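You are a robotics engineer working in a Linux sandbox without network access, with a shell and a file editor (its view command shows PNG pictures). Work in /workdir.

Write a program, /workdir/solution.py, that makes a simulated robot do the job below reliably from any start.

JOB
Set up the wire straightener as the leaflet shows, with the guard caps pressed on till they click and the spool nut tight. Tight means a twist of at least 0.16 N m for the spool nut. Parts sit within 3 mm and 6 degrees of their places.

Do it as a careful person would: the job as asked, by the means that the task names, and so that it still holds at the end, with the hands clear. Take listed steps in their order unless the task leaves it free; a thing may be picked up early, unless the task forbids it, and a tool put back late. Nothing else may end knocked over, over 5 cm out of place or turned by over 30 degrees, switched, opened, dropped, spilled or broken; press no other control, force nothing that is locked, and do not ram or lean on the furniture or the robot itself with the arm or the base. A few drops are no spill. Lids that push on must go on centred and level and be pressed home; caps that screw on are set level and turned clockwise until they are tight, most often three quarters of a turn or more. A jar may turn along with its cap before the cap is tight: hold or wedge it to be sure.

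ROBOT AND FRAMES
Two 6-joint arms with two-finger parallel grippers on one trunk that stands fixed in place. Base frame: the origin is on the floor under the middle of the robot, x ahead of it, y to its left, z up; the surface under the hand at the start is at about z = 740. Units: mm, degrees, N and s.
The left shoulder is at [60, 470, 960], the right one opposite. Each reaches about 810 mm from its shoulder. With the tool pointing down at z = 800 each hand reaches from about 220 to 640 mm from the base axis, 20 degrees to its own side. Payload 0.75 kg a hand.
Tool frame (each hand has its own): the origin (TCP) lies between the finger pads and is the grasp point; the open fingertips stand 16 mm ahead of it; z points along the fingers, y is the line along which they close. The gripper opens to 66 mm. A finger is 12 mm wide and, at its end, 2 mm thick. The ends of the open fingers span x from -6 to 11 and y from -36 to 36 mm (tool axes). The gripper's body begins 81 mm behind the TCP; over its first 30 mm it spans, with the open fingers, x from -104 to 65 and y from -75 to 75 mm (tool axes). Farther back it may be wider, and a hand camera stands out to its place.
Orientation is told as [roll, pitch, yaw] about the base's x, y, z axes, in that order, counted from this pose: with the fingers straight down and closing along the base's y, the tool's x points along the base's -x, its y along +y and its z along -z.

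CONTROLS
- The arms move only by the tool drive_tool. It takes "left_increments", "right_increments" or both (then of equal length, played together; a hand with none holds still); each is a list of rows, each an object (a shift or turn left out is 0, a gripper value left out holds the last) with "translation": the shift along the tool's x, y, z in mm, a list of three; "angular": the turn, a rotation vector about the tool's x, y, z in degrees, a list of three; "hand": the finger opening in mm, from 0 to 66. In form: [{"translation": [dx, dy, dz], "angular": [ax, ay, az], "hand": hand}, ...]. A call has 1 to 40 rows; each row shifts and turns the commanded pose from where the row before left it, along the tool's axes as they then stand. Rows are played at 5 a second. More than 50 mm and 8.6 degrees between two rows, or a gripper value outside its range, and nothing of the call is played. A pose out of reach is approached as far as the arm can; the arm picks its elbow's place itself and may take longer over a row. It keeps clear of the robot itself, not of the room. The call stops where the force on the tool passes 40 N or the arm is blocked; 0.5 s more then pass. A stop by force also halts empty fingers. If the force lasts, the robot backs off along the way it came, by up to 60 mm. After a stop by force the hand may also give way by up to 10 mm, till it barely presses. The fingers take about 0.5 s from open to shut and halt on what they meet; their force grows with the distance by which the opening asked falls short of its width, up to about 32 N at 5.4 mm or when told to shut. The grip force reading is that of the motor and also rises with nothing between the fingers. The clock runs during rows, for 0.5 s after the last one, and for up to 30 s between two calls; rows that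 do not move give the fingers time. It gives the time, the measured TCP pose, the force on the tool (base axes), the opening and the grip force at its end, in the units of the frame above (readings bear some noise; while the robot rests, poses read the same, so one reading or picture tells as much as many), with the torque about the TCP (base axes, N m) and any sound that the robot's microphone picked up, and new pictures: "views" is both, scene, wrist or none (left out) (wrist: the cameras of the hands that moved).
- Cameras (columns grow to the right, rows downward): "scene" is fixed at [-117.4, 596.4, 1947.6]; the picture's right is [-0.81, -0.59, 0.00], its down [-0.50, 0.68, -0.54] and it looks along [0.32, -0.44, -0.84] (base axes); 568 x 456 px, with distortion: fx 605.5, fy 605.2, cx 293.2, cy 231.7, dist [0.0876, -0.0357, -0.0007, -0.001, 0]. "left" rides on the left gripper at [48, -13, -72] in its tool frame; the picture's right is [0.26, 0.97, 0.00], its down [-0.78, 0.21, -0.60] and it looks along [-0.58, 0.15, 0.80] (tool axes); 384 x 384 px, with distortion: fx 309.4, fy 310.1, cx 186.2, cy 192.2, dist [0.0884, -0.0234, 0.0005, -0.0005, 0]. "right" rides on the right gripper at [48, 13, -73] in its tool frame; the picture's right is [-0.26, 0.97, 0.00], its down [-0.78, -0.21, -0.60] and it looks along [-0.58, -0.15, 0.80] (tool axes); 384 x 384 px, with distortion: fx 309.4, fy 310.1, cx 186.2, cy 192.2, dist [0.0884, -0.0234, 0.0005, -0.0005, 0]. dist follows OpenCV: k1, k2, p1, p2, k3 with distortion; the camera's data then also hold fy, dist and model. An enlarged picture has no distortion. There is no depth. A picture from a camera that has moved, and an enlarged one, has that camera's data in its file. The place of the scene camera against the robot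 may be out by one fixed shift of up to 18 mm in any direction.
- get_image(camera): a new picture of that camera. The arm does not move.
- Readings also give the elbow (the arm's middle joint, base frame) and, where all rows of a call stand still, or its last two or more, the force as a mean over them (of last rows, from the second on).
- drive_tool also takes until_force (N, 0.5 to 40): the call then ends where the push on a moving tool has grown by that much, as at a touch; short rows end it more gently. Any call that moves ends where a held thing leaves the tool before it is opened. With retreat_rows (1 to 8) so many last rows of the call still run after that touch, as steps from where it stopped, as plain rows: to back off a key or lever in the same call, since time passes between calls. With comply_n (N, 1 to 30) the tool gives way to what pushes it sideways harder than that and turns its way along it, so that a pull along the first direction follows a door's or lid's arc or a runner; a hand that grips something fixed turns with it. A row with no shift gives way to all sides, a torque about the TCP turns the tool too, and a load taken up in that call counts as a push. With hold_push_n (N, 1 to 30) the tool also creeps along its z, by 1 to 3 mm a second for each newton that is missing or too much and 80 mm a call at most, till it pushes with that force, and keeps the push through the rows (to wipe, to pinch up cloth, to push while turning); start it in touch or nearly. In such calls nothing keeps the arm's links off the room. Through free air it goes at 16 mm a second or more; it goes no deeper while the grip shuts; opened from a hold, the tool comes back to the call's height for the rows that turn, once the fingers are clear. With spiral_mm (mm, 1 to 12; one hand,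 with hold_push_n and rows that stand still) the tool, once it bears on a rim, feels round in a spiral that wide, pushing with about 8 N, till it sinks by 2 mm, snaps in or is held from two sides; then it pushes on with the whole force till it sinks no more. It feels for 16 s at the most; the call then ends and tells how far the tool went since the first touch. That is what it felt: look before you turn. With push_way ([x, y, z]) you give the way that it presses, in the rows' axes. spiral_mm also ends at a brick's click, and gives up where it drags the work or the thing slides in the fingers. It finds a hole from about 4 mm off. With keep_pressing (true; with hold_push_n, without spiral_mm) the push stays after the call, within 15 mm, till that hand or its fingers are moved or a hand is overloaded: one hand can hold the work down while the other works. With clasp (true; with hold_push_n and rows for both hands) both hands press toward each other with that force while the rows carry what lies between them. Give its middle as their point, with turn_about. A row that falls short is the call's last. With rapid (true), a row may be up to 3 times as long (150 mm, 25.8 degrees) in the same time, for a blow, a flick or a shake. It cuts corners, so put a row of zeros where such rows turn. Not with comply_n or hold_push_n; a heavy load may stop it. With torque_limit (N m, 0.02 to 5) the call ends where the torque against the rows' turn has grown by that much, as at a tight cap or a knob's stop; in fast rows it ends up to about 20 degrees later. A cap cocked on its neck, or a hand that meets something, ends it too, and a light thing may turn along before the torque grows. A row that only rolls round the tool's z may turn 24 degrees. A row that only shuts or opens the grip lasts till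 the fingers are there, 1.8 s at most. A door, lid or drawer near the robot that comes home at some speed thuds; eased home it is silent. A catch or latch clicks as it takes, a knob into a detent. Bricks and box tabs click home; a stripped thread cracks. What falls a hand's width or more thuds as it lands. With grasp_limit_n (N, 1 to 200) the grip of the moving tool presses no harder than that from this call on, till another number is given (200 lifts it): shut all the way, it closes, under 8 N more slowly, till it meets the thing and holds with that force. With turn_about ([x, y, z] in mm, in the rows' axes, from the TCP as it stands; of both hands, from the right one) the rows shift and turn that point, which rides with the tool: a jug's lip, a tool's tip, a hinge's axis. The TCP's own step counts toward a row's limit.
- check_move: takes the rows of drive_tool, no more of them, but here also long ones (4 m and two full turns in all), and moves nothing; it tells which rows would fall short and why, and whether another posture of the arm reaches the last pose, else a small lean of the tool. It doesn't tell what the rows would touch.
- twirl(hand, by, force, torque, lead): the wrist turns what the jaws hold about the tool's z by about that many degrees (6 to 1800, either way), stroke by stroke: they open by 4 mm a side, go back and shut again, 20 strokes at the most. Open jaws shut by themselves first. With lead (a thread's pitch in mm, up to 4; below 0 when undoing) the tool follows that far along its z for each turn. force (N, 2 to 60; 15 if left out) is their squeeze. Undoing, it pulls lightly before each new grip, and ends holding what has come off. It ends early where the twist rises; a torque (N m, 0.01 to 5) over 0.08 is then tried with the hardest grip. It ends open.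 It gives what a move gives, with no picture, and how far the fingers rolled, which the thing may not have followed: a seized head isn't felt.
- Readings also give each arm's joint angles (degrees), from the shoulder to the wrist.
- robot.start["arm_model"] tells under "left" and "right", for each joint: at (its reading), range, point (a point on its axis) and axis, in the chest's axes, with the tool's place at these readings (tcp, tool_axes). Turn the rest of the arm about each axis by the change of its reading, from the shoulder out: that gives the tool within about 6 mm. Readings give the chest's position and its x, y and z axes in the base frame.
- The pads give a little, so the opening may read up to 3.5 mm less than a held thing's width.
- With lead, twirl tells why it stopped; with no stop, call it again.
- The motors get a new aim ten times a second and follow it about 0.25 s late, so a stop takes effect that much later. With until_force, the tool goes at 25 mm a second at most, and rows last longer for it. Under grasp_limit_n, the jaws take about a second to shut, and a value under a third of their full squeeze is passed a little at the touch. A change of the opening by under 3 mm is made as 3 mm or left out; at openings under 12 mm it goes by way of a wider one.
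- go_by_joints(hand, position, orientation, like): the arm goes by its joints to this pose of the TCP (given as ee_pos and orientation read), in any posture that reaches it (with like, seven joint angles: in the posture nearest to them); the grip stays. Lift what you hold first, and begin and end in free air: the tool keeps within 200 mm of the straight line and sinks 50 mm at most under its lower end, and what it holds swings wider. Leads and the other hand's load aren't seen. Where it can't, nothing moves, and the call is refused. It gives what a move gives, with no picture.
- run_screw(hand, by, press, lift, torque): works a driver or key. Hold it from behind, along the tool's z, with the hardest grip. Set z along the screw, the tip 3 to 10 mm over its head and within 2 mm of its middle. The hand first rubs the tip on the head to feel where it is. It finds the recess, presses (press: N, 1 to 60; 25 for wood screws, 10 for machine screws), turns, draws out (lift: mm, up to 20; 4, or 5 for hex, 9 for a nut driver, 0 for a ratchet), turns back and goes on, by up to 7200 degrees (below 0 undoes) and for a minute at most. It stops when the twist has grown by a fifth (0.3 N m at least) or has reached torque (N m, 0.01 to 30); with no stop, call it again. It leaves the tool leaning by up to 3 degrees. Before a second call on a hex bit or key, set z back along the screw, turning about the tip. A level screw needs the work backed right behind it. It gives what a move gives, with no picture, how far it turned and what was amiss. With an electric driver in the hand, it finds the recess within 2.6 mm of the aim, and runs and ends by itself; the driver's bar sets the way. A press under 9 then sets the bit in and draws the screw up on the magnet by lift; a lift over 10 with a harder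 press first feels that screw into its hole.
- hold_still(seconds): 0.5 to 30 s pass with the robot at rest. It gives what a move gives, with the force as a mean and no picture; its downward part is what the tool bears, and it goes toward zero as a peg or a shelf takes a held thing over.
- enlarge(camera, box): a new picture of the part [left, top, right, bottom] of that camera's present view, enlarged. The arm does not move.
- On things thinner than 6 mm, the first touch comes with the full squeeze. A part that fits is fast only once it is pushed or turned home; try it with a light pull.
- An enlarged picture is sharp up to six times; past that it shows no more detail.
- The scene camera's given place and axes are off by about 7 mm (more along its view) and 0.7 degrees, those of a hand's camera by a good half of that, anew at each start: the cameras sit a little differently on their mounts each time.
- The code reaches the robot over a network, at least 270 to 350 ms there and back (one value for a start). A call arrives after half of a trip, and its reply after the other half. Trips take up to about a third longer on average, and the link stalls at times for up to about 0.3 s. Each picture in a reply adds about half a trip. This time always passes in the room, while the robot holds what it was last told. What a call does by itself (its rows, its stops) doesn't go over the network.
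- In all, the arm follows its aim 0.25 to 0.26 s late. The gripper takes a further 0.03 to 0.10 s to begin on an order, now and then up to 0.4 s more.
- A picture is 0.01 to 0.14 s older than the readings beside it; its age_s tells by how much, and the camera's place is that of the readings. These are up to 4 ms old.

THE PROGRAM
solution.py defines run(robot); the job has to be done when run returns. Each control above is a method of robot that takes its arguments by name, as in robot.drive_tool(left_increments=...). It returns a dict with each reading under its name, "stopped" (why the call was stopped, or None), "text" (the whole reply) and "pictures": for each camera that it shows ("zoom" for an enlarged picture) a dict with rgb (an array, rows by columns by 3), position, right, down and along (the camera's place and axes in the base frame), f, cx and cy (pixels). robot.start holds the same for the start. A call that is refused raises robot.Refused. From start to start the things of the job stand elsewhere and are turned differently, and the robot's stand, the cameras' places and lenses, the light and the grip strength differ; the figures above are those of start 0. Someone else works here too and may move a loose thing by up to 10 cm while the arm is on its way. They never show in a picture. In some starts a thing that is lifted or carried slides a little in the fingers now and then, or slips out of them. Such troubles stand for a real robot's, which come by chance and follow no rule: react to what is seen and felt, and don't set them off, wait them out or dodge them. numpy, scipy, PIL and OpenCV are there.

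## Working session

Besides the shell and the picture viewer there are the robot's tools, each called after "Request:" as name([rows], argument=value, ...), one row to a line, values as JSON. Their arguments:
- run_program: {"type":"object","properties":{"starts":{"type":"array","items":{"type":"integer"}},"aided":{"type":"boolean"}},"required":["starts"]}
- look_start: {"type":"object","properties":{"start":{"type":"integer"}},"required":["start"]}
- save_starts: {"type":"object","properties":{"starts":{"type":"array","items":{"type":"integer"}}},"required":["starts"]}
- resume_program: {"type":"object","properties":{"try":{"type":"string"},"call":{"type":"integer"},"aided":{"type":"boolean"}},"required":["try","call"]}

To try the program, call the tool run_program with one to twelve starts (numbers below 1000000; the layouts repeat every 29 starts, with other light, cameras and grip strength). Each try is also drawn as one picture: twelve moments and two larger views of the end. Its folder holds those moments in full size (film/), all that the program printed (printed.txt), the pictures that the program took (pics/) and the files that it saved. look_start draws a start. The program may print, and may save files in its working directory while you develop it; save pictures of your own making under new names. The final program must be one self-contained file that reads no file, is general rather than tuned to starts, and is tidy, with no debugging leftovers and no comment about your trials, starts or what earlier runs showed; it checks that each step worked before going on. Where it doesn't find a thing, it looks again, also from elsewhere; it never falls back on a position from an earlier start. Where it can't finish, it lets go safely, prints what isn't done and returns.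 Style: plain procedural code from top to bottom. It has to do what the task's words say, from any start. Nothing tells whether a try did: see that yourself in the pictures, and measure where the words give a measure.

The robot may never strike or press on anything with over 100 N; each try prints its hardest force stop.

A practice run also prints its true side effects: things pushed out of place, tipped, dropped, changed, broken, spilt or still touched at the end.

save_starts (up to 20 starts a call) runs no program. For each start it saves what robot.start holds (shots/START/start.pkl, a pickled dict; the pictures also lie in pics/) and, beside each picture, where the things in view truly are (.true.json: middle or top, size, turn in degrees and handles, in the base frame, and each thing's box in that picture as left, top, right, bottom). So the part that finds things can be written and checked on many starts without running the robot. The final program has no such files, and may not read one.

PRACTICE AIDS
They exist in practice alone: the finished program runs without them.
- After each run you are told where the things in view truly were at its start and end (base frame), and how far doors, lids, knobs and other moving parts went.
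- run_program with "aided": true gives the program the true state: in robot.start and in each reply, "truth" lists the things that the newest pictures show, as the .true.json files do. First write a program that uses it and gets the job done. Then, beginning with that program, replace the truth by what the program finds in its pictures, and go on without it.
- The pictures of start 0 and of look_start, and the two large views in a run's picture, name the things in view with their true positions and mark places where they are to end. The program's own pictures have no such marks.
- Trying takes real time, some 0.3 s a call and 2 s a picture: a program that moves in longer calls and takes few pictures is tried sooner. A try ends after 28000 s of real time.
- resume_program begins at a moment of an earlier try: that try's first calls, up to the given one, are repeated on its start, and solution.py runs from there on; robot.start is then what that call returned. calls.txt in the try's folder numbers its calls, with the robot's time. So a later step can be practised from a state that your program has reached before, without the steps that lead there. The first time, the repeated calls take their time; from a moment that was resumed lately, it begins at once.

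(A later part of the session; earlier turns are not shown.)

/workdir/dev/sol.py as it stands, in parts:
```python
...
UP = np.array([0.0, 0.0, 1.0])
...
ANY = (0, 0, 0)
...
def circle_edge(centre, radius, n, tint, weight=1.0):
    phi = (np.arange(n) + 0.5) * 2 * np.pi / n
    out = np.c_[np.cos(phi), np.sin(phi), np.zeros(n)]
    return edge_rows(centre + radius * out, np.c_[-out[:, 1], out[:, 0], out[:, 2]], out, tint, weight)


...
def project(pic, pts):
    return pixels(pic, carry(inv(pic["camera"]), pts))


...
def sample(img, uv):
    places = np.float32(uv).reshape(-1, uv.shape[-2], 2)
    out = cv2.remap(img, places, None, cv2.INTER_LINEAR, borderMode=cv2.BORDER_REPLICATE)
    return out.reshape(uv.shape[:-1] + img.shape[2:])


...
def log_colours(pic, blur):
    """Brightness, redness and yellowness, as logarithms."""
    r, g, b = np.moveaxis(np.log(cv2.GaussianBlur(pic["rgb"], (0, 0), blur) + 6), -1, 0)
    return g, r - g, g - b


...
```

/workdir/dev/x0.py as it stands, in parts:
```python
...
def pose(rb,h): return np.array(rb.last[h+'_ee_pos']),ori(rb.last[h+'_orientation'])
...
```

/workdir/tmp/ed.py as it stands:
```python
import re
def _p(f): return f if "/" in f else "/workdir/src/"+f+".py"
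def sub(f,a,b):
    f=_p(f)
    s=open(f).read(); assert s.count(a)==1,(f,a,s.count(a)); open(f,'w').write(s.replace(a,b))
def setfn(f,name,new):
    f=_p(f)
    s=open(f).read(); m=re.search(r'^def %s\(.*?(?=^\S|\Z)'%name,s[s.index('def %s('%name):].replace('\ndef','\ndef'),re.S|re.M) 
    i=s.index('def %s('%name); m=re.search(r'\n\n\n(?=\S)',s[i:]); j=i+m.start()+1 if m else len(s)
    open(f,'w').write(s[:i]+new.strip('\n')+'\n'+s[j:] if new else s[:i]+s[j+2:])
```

```bash
cd /workdir && ls && cat src/f_survey.py
```

```text
__pycache__
build.sh
dev
final.py
pics
py
runs
shots
solution.py
src
start0
tmp
tools_m.py


# ---------------------------------------------------------------- finding things
# An obstacle is an upright block with rounded corners: x, y, yaw, half length, half width, rounding, top.

MAP_CORNER, MAP_STEP, MAP_SHAPE = np.array([150.0, -640.0]), 2.0, (640, 400)
TRUNK = (0, 0, 0, 130, 620, 0, 836)
# where a hand goes to look over its side of the table: x, y and its tilt in degrees
TABLE_VIEWS = ((330, 380, -15), (470, 380, -15), (470, 180, -15), (330, 180, -15), (280, 40, -15), (400, 0, 0))
# the worth of a fit from which a part is believed, and from which no better one is looked for
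LIKELY, SURE = 0.88, 1.13
BRASS = ("brass roller", "nut")
# the angles at which a turned part may lean on a board's edge or lie on its side
LEANS = {"brass roller": (30, 90), "nylon roller": (30, 90), "cap": (30, 90, 150), "ring": (22,), "spool": (14, 90),
         "nut": (20, 50, 160)}


def block(pose, x, y, hx, hy, rounding, top):
    return (*carry(pose, (x, y, 0))[:2], heading(pose[:, 0]), hx, hy, rounding, top)


def level_gap(pts, blocks):
    """How far points are from each block's outline, seen from above; below zero inside."""
    x, y, yaw, hx, hy, rounding, _ = np.array(blocks, np.float32).T
    dx, dy = np.float32(pts[..., :1]) - x, np.float32(pts[..., 1:2]) - y
    a, b = np.abs(dx * np.cos(yaw) + dy * np.sin(yaw)) - hx, np.abs(dy * np.cos(yaw) - dx * np.sin(yaw)) - hy
    return np.hypot(np.maximum(a, 0), np.maximum(b, 0)) + np.minimum(np.maximum(a, b), 0) - rounding


def part_block(part):
    pose = part["pose"]
    pts = carry(pose, part_points(part["kind"]))
    if part["kind"] in LATHES and abs(pose[2, 2]) > 0.8:
        return block(pose, 0, 0, 0, 0, np.linalg.norm(pts[:, :2] - pose[:2, 3], axis=1).max(), pts[:, 2].max())
    (x, y), size, angle = cv2.minAreaRect(np.float32(pts[:, :2]))
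    return x, y, angle * DEG, size[0] / 2, size[1] / 2, 0, pts[:, 2].max()


def floors():
    """The level tops that a part may lie on."""
    boards = [block(board, 0, 0, 120, 120, 0, BOARD) for board in SCENE["boards"]]
    return boards + [block(SCENE["base"], 0, 0, 160, 45, 0, PLATE)]


def obstacles(without=None):
    base = SCENE["base"]
    out = floors() + [TRUNK] + SCENE["fixtures"] + [part_block(part) for part in SCENE["parts"] if part is not without]
    for x, y, wide, shoulder, _, tip in PEGS:
        out += [block(base, x, y, 0, 0, wide, PLATE + shoulder), block(base, x, y, 0, 0, 5, PLATE + tip)]
    return out


def headroom(poses, opening, blocks):
    """How much room the hand has to spare at each pose. Farther from the fingertips it needs more."""
    hand = hand_points(opening)
    pts = np.float32(poses[:, :3, :3] @ hand.T + poses[:, :3, 3:]).transpose(0, 2, 1)
    room = 2 * (pts[..., 2] - TABLE)
    for one in blocks:
        low = pts[..., 2] < one[6] + 20
        room[low] = np.minimum(room[low], np.maximum(level_gap(pts[low], [one])[:, 0], 2 * (pts[low][:, 2] - one[6])))
    return (room / (1 + 0.035 * (TIP - hand[:, 2]))).min(1) - 1.5


def floor_gap(kind, pose):
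    """How far a part at this pose is above whatever is under it."""
    pts, tops = carry(pose, part_points(kind)), floors()
    return (pts[:, 2] - np.where(level_gap(pts, tops) < -4, [top[6] for top in tops], TABLE).max(1)).min()


def top_view(pics):
    """The colours of the table from above, cell by cell from the nearest picture, and the cells' places."""
    cols, rows = np.meshgrid(np.arange(MAP_SHAPE[1]), np.arange(MAP_SHAPE[0]))
    cells = np.dstack([MAP_CORNER[0] + cols * MAP_STEP, MAP_CORNER[1] + rows * MAP_STEP, np.full(MAP_SHAPE, BOARD)])
    colours, nearest = np.zeros(cells.shape, np.float32), np.full(MAP_SHAPE, np.inf)
    for pic in pics:
        seen = carry(inv(pic["camera"]), cells)
        uv, far = pixels(pic, seen), np.linalg.norm(seen, axis=2)
        use = in_view(pic, uv) & (seen[..., 2] > 50) & (far < nearest)
        layers = np.dstack(log_colours(pic, 1))
        wood = (pic["free"] > 0) & (layers[..., 2] > 0.2) & (layers[..., 2] < 0.6)
        layers[..., 0] -= np.median(layers[..., 0][wood]) if wood.any() else 5
        colours[use], nearest[use] = sample(layers, uv)[use], far[use]
    return cells, colours, np.isfinite(nearest)


def find_board(cells, felt, known, side):
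    """The pose of the square of felt on one side of the table, or None."""
    vote = np.float32(np.where(felt, 1, -1) * known)
    centre = (MAP_SHAPE[1] / 2, MAP_SHAPE[0] / 2)
    best, most = None, 0.45 * 114 ** 2
    for angle in np.arange(-44, 45, 1.0):
        warp = cv2.getRotationMatrix2D(centre, angle, 1) + [(0, 0, 120), (0, 0, 0)]
        turned = cv2.warpAffine(vote * (cells[..., 1] * side > 0), warp, (MAP_SHAPE[1] + 240, MAP_SHAPE[0]))
        inner, outer = (cv2.boxFilter(turned, -1, (size, size), normalize=False) for size in (114, 124))
        _, peak, _, spot = cv2.minMaxLoc(2 * inner - outer)
        if peak > most:
            cell = cv2.invertAffineTransform(warp) @ (spot[0] - 0.5, spot[1] - 0.5, 1)
            best, most = flat_pose(*(MAP_CORNER + cell * MAP_STEP), BOARD, angle * DEG), peak
    return best


def map_table(pics):
    """Finds the boards with their rack and rails, the leaflet and the bare table. Tells whether it saw both boards."""
    cells, colours, known = top_view(pics)
    bright, red, yellow = np.moveaxis(colours, -1, 0)
    grey = known & (np.abs(red) < 0.13) & (np.abs(yellow - 0.05) < 0.13)
    boards = [find_board(cells, grey & (bright < -0.12), known, side) for side in (1, -1)]
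    if any(board is None for board in boards):
        return False
    SCENE["boards"] = boards
    rack, wall = block(boards[0], -75, -52.5, 17, 60, 0, 763), (400, boards[1][1, 3] - 500, 0, 900, 200, 0, 2000)
    fixtures = [rack, wall] + [block(boards[1], 80, y, 41, 6, 0, RAILS) for y in (-42, 42)]
    front = min(board[0, 3] for board in boards)
    _, felt_red, felt_yellow = np.median(colours[known & (level_gap(cells, floors()[:2]).min(2) < -20)], 0)
    red, yellow = red - felt_red, yellow - felt_yellow
    paper = known & (np.abs(red) < 0.08) & (np.abs(yellow + 0.02) < 0.09) & (bright > -0.6)
    paper &= (level_gap(cells, floors()).min(2) > 15) & (cells[..., 0] > front) & (np.abs(cells[..., 1]) < 420)
    paper = cv2.morphologyEx(np.uint8(paper), cv2.MORPH_OPEN, np.ones((4, 4), np.uint8))
    _, labels, stats, _ = cv2.connectedComponentsWithStats(paper)
    leaflet = cells[np.isin(labels, 1 + np.flatnonzero(stats[1:, 4] > 900))]
    for y in np.unique(leaflet[:, 1] // 40) * 40 + 20:
        foot = leaflet[np.abs(leaflet[:, 1] - y) <= 20, 0].min()
        fixtures += [(foot + 200 + back, y, 0, 200, 20, 0, top) for back, top in ((0, 860), (30, 1015))]
    wood = known & (yellow > 0.09) & (yellow - 1.2 * red < 0.32) & (red > 0) & (cells[..., 0] > front - 200)
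    room = cv2.distanceTransform(cv2.medianBlur(np.uint8(wood), 7), cv2.DIST_L2, 5) * MAP_STEP
    SCENE.update(fixtures=fixtures, spots=cells[::8, ::8][room[::8, ::8] > 36] - (0, 0, BOARD - TABLE))
    return True


def against_surround(pic, tone, size):
    """How much a tone stands out from the median round it, taken over a square of so many 48ths of the picture."""
    filled = np.where(pic["free"] > 0, tone, np.median(tone[pic["free"] > 0]))
    small = np.uint8(cv2.resize(filled, (48, 48), interpolation=cv2.INTER_AREA) * 40)
    return tone - cv2.resize(cv2.medianBlur(small, size), tone.shape[::-1]) / 40


def tinted(pic, kind, close):
    """The pixels that have the colour of this kind of part, in a wide picture or in a close one."""
    bright, red, yellow = log_colours(pic, 2 if close else 1)
    golden = (yellow - 1.2 * red > 0.38) & (red > -0.08)
    if kind == "nylon roller":
        mask = (against_surround(pic, bright - yellow, 15) > 0.28) & (yellow < 0.2)
    elif kind in ("cap", "spool"):
        dark = against_surround(pic, bright + np.maximum(red, 0), 31 if close or kind == "spool" else 15) < -0.6
        mask = dark & (yellow < 0.35) & (yellow > -0.2) & (red > -0.2) | (kind == "spool") & golden
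    elif kind == "guard":
        mask = (red > 0.4) & (red < 0.8) & (yellow > 0.45) & (yellow - 1.2 * red < 0.38)
    else:
        mask = {"guide": yellow < -0.25, "ring": red > 0.8}.get(kind, golden)
    return np.uint8(mask & (pic["free"] > 0))


def blobs(pic, kind):
    """The places where a picture shows a patch with the colour and about the size of this kind of part."""
    mask = cv2.morphologyEx(tinted(pic, kind, False), cv2.MORPH_OPEN, np.ones((3, 3), np.uint8))
    join = 21 if kind == "guard" else 5
    count, labels = cv2.connectedComponents(cv2.morphologyEx(mask, cv2.MORPH_CLOSE, np.ones((join, join), np.uint8)))
    width = SIZES[kind][3]
    height = {"guide": 780, "guard": 765, "spool": 770}.get(kind, 757)
    found = []
    for label in range(1, count):
        uv = np.argwhere(labels == label)[:, ::-1]
        place = ground(pic, uv.mean(0), height)
        scale = carry(inv(pic["camera"]), place)[2] / pic["f"]
        short, long = np.sort(cv2.minAreaRect(np.float32(uv))[1]) * scale
        area = len(uv) * scale ** 2 / width ** 2
        if kind == "guard":
            shaped = area > 1 and short < 100
        else:
            shaped = 0.3 < area < 3 and short > 0.4 * width and long < 2.6 * width
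        whole = in_view(pic, np.vstack([uv + step for step in ((3, 0), (-3, 0), (0, 3), (0, -3))])).all()
        if shaped and 150 < place[0] < 900 and abs(place[1]) < 640:
            found.append({"place": place, "whole": whole, "spread": ground(pic, uv, height),
                          "low": ground(pic, uv.mean(0), BOARD)})
    return found


def discs(pic):
    """The place, if any, where a picture shows a level disc like the spool's flange, which shines in any grey."""
    centres = np.stack(np.meshgrid(*[np.arange(12, 374, 3.0)] * 2), -1).reshape(-1, 2)
    places = ground(pic, centres, BOARD + 30)
    keep = in_view(pic, centres) & (np.linalg.norm(places - pic["camera"][:3, 3], axis=1) < 420) & (places[:, 0] > 150)
    if not keep.any():
        return []
    places, rim = places[keep], project(pic, places[keep, None] + circle_edge((0, 0, 0), 27, 24, ANY)[:, :3])
    along = unit(np.roll(rim, 1, 1) - np.roll(rim, -1, 1))[..., None]
    gx, gy = (sample(soft_slope(pic, k, 1.5), rim) for k in ("gx", "gy"))
    across, aslant = (np.linalg.norm(a * along[:, :, 1] + b * along[:, :, 0], axis=2) for a, b in ((gx, -gy), (gy, gx)))
    score = np.maximum(0, (across - 2 * aslant) / (across + 2)).mean(1)
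    return [{"place": places[score.argmax()] - 9 * UP, "whole": True}] if score.max() > 0.42 else []


def dark_spots(pic):
    """The places that are darker than what lies round them on every side, as a cap is even where it stands in shade."""
    bright, red, yellow = log_colours(pic, 1)
    tone = bright + np.maximum(red, 0) + np.maximum(-yellow, 0)
    tone = cv2.GaussianBlur(np.where(pic["free"] > 0, tone, np.median(tone[pic["free"] > 0])), (0, 0), 8)
    xx, xy, yy = (cv2.Sobel(tone, -1, dx, 2 - dx, scale=16) for dx in (2, 1, 0))
    depth = (xx + yy) / 2 - np.hypot((xx - yy) / 2, xy)
    peaks = (depth == cv2.dilate(depth, np.ones((21, 21)))) & (depth > 0.23)
    rim = circle_edge((0, 0, 0), 11, 12, ANY)[:, :3]
    return [{"place": place, "whole": in_view(pic, project(pic, place + rim)).all()}
            for place in ground(pic, np.argwhere(peaks)[:, ::-1], BOARD + 8)
            if np.linalg.norm(place - pic["camera"][:3, 3]) < 420 and place[0] > 150]


def candidates(pic, kind):
    """The places where a picture may show a part of this kind, by its colour or by its shape."""
    return blobs(pic, kind) + (discs(pic) if kind == "spool" else dark_spots(pic) if kind == "cap" else [])


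def resting(kind, rot, place):
    """The pose of a part that is turned so and lies on whatever is under the place."""
    pose = frame(rot[:3, :3], place)
    return shift(0, 0, -floor_gap(kind, pose)) @ pose


def guesses(kind, blob):
    """The poses in which the part may be lying where a blob was seen, the usual one first."""
    place = blob["place"]
    if kind == "guard":
        (x, y), size, angle = cv2.minAreaRect(np.float32(blob["spread"][:, :2]))
        pose = flat_pose(x, y, 764, angle * DEG + (size[1] > size[0]) * np.pi / 2)
        return [pose @ shift(along * max(0, 168 - max(size)) / 2, 0, dz) for dz in (0, -16) for along in (0, -1, 1)]
    if kind == "guide":
        flat = [resting(kind, spin(2, yaw) @ spin(1, np.pi / 2), blob["low"]) @ shift(0, 0, -13)
                for yaw in np.arange(18) * 20 * DEG]
        return [flat_pose(place[0], place[1], 762, yaw) for yaw in np.arange(90, 270, 20) * DEG] + flat
    rots = [np.eye(4)] + [spin(0, np.pi)] * (kind not in EITHER_WAY_UP)
    for lean in LEANS[kind]:
        if lean == 90:
            yaws = np.arange(0, 180 if kind in EITHER_WAY_UP else 360, 22.5)
        else:
            yaws = np.arange(0, 360, 45 if lean > 20 else 72)
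        rots += [spin(2, yaw * DEG) @ spin(1, lean * DEG) for yaw in yaws]
    # A sheen on a cap's top puts its dark patch off its middle.
    beside = circle_edge(place, 8, 4, ANY)[:, :3] if kind == "cap" else []
    return [resting(kind, rot, place) for rot in rots] + [resting(kind, np.eye(4), spot) for spot in beside]


def overlap(pic, mask, kind, pose):
    """How well a part's outline at this pose agrees with the patch of its colour, from 0 to 1."""
    shape, body = np.zeros_like(mask), part_points(kind)[:2 * len(GUIDE_OUTLINE) if kind == "guide" else None]
    cv2.fillConvexPoly(shape, cv2.convexHull(np.int32(project(pic, carry(pose, body)))), 1)
    shape &= pic["free"]
    near = cv2.dilate(shape, np.ones((25, 25), np.uint8))
    return (shape & mask).sum() / max((shape | (mask & near)).sum(), 1)


def read_part(kind, pic, poses):
    """The best fit of a part to a picture of it, starting from each of these poses. Level poses are preferred."""
    model, mask = part_model(kind), tinted(pic, kind, True)
    scale = pic["f"] / np.linalg.norm(poses[0][:3, 3] - pic["camera"][:3, 3])
    reach = (20 if kind == "spool" else 10) * scale
    fits = []
    for pose in poses:
        level = np.abs(pose[2, :3]).max() > 0.999
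        spread = np.r_[6, 6, 6, 0.012 + 0.2 * (np.abs(pose[2, :3]) if level else np.ones(3))]
        found = fit([(pic, model)], seek(pic, model, pose, reach), spread, 12)
        agreement, edges = overlap(pic, mask, kind, found["pose"]), np.clip(found["count"], 1, 150)
        found["worth"] = found["score"] + 0.2 * agreement + 0.2 * np.log(edges / 100) + 0.15 * level
        # A cap on its side is a plain rectangle, as many shadows are: there the colour has to agree too.
        # In deep shade its two ends look alike: there it is taken to be upright.
        if kind == "cap" and abs(pose[2, 2]) < 0.4:
            found["worth"] -= 0.6 * max(0, 0.55 - agreement)
        elif kind == "cap" and pose[2, 2] < 0:
            found["worth"] -= 0.04
        fits.append(found)
        if len(fits) > 1 and max(found["worth"] for found in fits) > SURE:
            break
    best = max(fits, key=lambda found: found["worth"])
    pose = best["pose"]
    if kind in LATHES and abs(pose[2, 2]) < 0.999:
        pose = pose @ spin(2, heading(pose[2]))
    return {"kind": kind, "pose": pose, "worth": best["worth"], "seat": None}


def middle(part):
    return carry(part["pose"], (0, 0, 16 * (part["kind"] == "guide")))


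def forget(parts):
    SCENE["parts"] = [part for part in SCENE["parts"] if not any(part is other for other in parts)]


def loose_parts(kind):
    """The known parts of a kind that are not in place yet, the surest first."""
    loose = [part for part in SCENE["parts"] if part["kind"] == kind and part["seat"] is None]
    return sorted(loose, key=lambda part: -part["worth"])


def shows_at(pic, part, place):
    """Whether a known part is what a picture shows at this place."""
    outline = cv2.convexHull(np.float32(project(pic, carry(part["pose"], part_points(part["kind"])))))
    return cv2.pointPolygonTest(outline, tuple(project(pic, place)), True) > -5


def scan(arm, kinds, wanted):
    """Looks for new parts of these kinds, at the places that are wanted, from where the hand is. Gives the picture."""
    view = snap(arm)
    for kind in kinds:
        for blob in candidates(view, kind):
            near = [part for part in SCENE["parts"] if shows_at(view, part, blob["place"])]
            known = any(part["seat"] is not None or part["worth"] > SURE - 0.08 for part in near)
            if known or not wanted(blob["place"]) or not (blob["whole"] or kind == "guard"):
                continue
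            pic = snap(arm, blob["place"], SIZES[kind][0] * 1.2 + 18)
            readings = [read_part(alike, pic, guesses(alike, blob)) for alike in (BRASS if kind in BRASS else [kind])]
            part = max(readings, key=lambda reading: reading["worth"])
            trace("scan", pic["id"], kind, part["kind"], np.round(middle(part)), round(slant(part["pose"]) / DEG), "%.2f" % part["worth"])
            if part["worth"] > max([LIKELY] + [other["worth"] for other in near]):
                forget(near)
                SCENE["parts"].append(part)
    return view


def survey():
    """Maps the table and notes the parts on and round the boards. Tells whether the map is complete."""
    pics, back = [], SCENE["base"][0, 3] + 230
    expected = {"left": ("spool", "ring", "guide", "nut", "cap"), "right": ("guard", "brass roller", "nylon roller")}
    for more in ((0, 0, 0), (50, 60, 40)):
        for hand, arm in ARMS.items():
            for x, y, tilt in TABLE_VIEWS:
                place = np.add((x, y, 1000), more) * (1, arm["side"], 1)
                travel(arm, within_reach(arm, shift(*place) @ hand_pose(0, tilt * DEG)), 66)
                kinds = expected[hand] if y > 100 else ()
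                pics.append(scan(arm, kinds, lambda spot: spot[1] * arm["side"] > 100 and spot[0] < back))
            park(arm)
        if map_table(pics):
            return True
    return False


def look_for(kind, target):
    """Looks for parts of this kind round a place, with the nearer hand."""
    arm = ARMS["left" if target[1] > 0 else "right"]
    look_at(arm, target, np.clip(np.linalg.norm((target - arm["shoulder"])[:2]) / 12 - 16, 0, 42), 290)
    scan(arm, [kind], lambda place: level_gap(place, [one for one in SCENE["fixtures"] if one[6] > 800]).min() > 0)


def avoid(place):
    """Sets nothing down near this place any more."""
    SCENE["spots"] = SCENE["spots"][np.linalg.norm((SCENE["spots"] - place)[:, :2], axis=1) > 50]


def lose(part, place):
    """Gives up what was known of a part and looks for it where it last was."""
    forget([part])
    avoid(place)
    look_for(part["kind"], np.r_[place[:2], BOARD])


def search(kind, near):
    """Looks over the table twice, outward from a place, until a loose part of this kind is known. Gives it, or None."""
    for xs, ys in (((-170, -45, 80), range(-480, 481, 160)), ((-110, 15, 130), range(-400, 401, 160))):
        targets = [np.array([SCENE["boards"][0][0, 3] + x, y, BOARD]) for x in xs for y in ys]
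        for target in sorted(targets, key=lambda place: np.linalg.norm(place - near)):
            if not loose_parts(kind):
                look_for(kind, target)
    return (loose_parts(kind) or [None])[0]
```

```bash
cd /workdir && cat build.sh final.py py && cat tmp/t60.py && cat tmp/t56.py && wc -l src/*
```

```text
#!/bin/bash
# usage: build.sh [main file]
cd /workdir; cat src/[a-w]_*.py ${1:-src/x_main.py} src/y_dev.py > solution.py; cp solution.py dev/sol.py; python -m pyflakes solution.py 2>/dev/null; python -m py_compile solution.py
"""Builds the final solution.py from src/, without the trace lines."""
import glob, re
text = "".join(open(f).read() for f in sorted(glob.glob("/workdir/src/[a-x]_*.py")))
text = re.sub(r"^ *trace\(.*\n", "", text, flags=re.M)
assert "trace" not in text
open("/workdir/solution.py", "w").write(text)
#!/bin/bash
cd /workdir; rm -f tmp/a.png; PYTHONPATH=$PYTHONPATH:/workdir/dev exec python "$@"
import sys,pickle,numpy as np,cv2
from sol import *
C=[c for c in pickle.load(open('/workdir/tmp/caps.pkl','rb')) if c['w']>0.77 and abs(c['pose'][2,2])>0.99]
last=None; o=[]
for c in C:
    if c['run']!=last: D=pickle.load(open('/workdir/runs/%s/log.pkl'%c['run'],'rb')); last=c['run']
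    p=D['pics'][c['i']]; pic=picture(p['rgb'],p['f'],p['c'],p['camera'])
    b=log_colours(pic,2)[0]
    top=c['pose'][:3,3]+8*UP
    inner,outer=(np.median(sample(b,project(pic,circle_edge(top,r,16,ANY)[None,:,:3][0])[None])) for r in (2,6))
    o.append((outer-inner,c['pose'][2,2]>0,c['run'][-3:],c['i']))
o.sort()
print('up',len([x for x in o if x[1]]),' '.join('%.2f(%s %d)'%(x[0],x[2],x[3]) for x in [x for x in o if x[1]][-8:]))
print('inv',len([x for x in o if not x[1]]),' '.join('%.2f(%s %d)'%(x[0],x[2],x[3]) for x in [x for x in o if not x[1]][:12]))
import sys,pickle,numpy as np,cv2
import sol
from sol import *
C=[c for c in pickle.load(open('/workdir/tmp/caps.pkl','rb')) if c['what']=='scan']
C=[c for k,c in enumerate(C) if 0.55<c['w']<0.97 or k%6==0][int(sys.argv[1])::2]
last=None
for c in C:
    if c['run']!=last: D=pickle.load(open('/workdir/runs/%s/log.pkl'%c['run'],'rb')); SCENE.update(D['scene']); last=c['run']
    p=D['pics'][c['i']]; pic=picture(p['rgb'],p['f'],p['c'],p['camera']); pic['free']=np.unpackbits(p['free']).reshape(384,384)
    place=ground(pic,[192.,192.],757); o=[]
    for sol.CAPREACH in (10,):
        r=read_part('cap',pic,guesses('cap',{'place':place})); o.append('%.2f/%d'%(r['worth'],slant(r['pose'])/DEG))
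    print('%.2f'%c['w'],c['run'][-3:],c['i'],'T' if c['near']<16 else '-',*o,flush=True)
   104 src/a_geom.py
   233 src/b_vision.py
   136 src/c_models.py
   209 src/d_arm.py
   193 src/e_calib.py
   360 src/f_survey.py
   142 src/g_plan.py
   425 src/h_act.py
   134 src/i_base.py
    54 src/x_main.py
    51 src/y_dev.py
  2041 total
```

```bash
cd /workdir && cat > tmp/e1.py <<'EOF'
import sys; sys.path.insert(0,'/workdir/tmp')
from ed import *
f='/workdir/src/f_survey.py'
sub(f,'''        # In deep shade its two ends look alike: there it is taken to be upright.
''','')
sub(f,'''        elif kind == "cap" and pose[2, 2] < 0:
            found["worth"] -= 0.04
''','''        elif kind == "cap" and level and shows_bore(pic, found["pose"]) != (pose[2, 2] < 0):
            found["worth"] -= 0.12
''')
sub(f,'''def read_part(kind, pic, poses):''','''def shows_bore(pic, pose):
    """Whether the upper end of a standing cap is darker in its middle, as its open end is."""
    rings = np.array([circle_edge(pose[:3, 3] + 8 * UP, radius, 16, ANY)[:, :3] for radius in (2, 6)])
    inner, outer = np.median(sample(log_colours(pic, 2)[0], project(pic, rings)), axis=1)
    return outer - inner > 0.35


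def read_part(kind, pic, poses):''')
EOF
./py tmp/e1.py && ./build.sh && (./py tmp/t56.py 0 > tmp/o0.txt & ./py tmp/t56.py 1 > tmp/o1.txt; wait); sort -n tmp/o0.txt tmp/o1.txt | awk '{printf "%s | ", $0} END {print ""}'
```

```text
0.15 156 24 - -0.01/28 | 0.34 181 33 - 0.40/0 | 0.37 291 33 - 0.38/1 | 0.42 180 33 - 0.42/1 | 0.45 290 112 - 0.47/1 | 0.55 149 24 - 0.36/89 | 0.56 186 33 - 0.67/90 | 0.56 290 108 - 0.56/154 | 0.56 296 39 - 0.45/1 | 0.56 302 29 - 0.57/30 | 0.57 187 33 - 0.39/147 | 0.58 198 29 - 0.70/90 | 0.58 303 33 - 0.38/23 | 0.58 t90 33 - 0.75/134 | 0.59 100 34 - 0.41/2 | 0.59 181 32 - 0.44/89 | 0.59 302 35 - 0.58/13 | 0.60 152 32 - 0.48/90 | 0.60 180 24 - 0.44/89 | 0.60 206 32 - 0.75/45 | 0.61 120 36 - 0.39/0 | 0.61 303 127 - 0.56/149 | 0.61 t94 32 - 0.38/1 | 0.62 105 27 - 1.17/1 | 0.62 158 33 - 0.42/1 | 0.62 290 100 - 0.71/90 | 0.62 290 130 - 0.72/90 | 0.63 291 34 - 0.62/90 | 0.63 292 31 T 1.09/0 | 0.64 105 111 - 0.50/149 | 0.64 107 33 - 0.47/90 | 0.64 133 35 - 0.50/1 | 0.64 148 33 - 0.80/90 | 0.64 188 33 - 0.45/1 | 0.64 198 23 - 0.47/0 | 0.64 208 32 - 0.35/25 | 0.64 290 98 - 0.74/90 | 0.65 198 32 - 0.71/90 | 0.66 198 97 - 0.17/1 | 0.66 290 117 - 0.40/90 | 0.66 t90 31 - 0.56/88 | 0.67 100 29 - 0.57/88 | 0.67 165 33 - 0.48/90 | 0.68 149 36 - 0.57/89 | 0.68 227 28 T 1.05/0 | 0.68 303 29 - 0.57/88 | 0.69 100 30 T 1.10/0 | 0.69 t90 37 - 0.55/89 | 0.70 158 30 - 1.07/0 | 0.70 170 33 - 0.41/1 | 0.70 181 28 - 0.53/88 | 0.70 198 28 T 1.09/0 | 0.71 187 29 T 1.09/0 | 0.71 290 126 - 0.82/90 | 0.72 148 37 - 0.55/89 | 0.72 220 23 - 0.48/89 | 0.72 303 30 T 1.06/0 | 0.73 105 32 - 0.43/0 | 0.73 148 23 - 0.58/90 | 0.73 152 29 - 0.59/88 | 0.73 193 95 T 1.03/1 | 0.73 t94 29 - 0.56/90 | 0.74 120 34 - 0.84/90 | 0.75 188 29 - 0.63/89 | 0.76 165 31 - 0.61/89 | 0.78 162 33 - 0.64/89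 | 0.78 162 37 - 0.64/89 | 0.78 193 30 - 0.52/1 | 0.79 t93 30 - 0.65/89 | 0.80 299 33 - 0.40/89 | 0.80 304 29 - 0.65/89 | 0.82 304 33 - 0.50/1 | 0.83 201 35 T 0.89/90 | 0.84 180 34 - 0.70/90 | 0.85 156 32 - 0.73/92 | 0.87 114 29 - 0.61/89 | 0.88 114 33 T 0.96/0 | 0.88 t90 23 - 0.66/92 | 0.89 149 37 - 0.72/89 | 0.90 170 34 T 0.96/1 | 0.90 197 32 - 0.61/89 | 0.90 201 97 T 0.97/1 | 0.90 220 32 - 0.63/89 | 0.91 114 30 T 1.07/2 | 0.92 197 24 T 1.05/0 | 0.93 296 34 - 0.56/85 | 0.95 186 31 T 1.02/0 | 0.95 201 30 - 0.63/89 | 0.95 201 31 T 1.09/2 | 0.95 228 31 T 1.03/90 | 0.95 228 32 T 1.03/1 | 0.96 170 28 T 1.17/90 | 0.99 296 26 T 1.08/0 | 1.02 100 25 T 1.12/0 | 1.02 290 30 T 1.12/1 | 1.03 113 23 - 1.14/0 | 1.05 179 28 T 1.12/0 | 1.05 198 98 T 1.14/0 | 1.06 148 24 T 1.13/1 | 1.06 151 28 T 1.17/0 | 1.06 214 21 T 1.15/0 | 1.06 306 31 T 1.15/1 | 1.09 106 22 T 1.15/0 | 1.09 152 30 T 1.12/0 | 1.09 305 27 T 1.15/0 | 1.09 t93 31 T 1.15/0 | 1.10 120 25 T 1.16/0 | 1.13 198 24 T 1.21/0 | 1.13 207 24 T 1.17/0 | 1.13 299 34 T 1.18/0 | 1.14 133 22 - 1.19/178 | 1.14 210 28 T 1.15/0 | 1.15 221 31 T 1.16/0 | 1.15 304 23 T 1.22/0 | 1.18 167 26 T 1.18/0 | 1.20 191 24 T 1.09/179 | 
```

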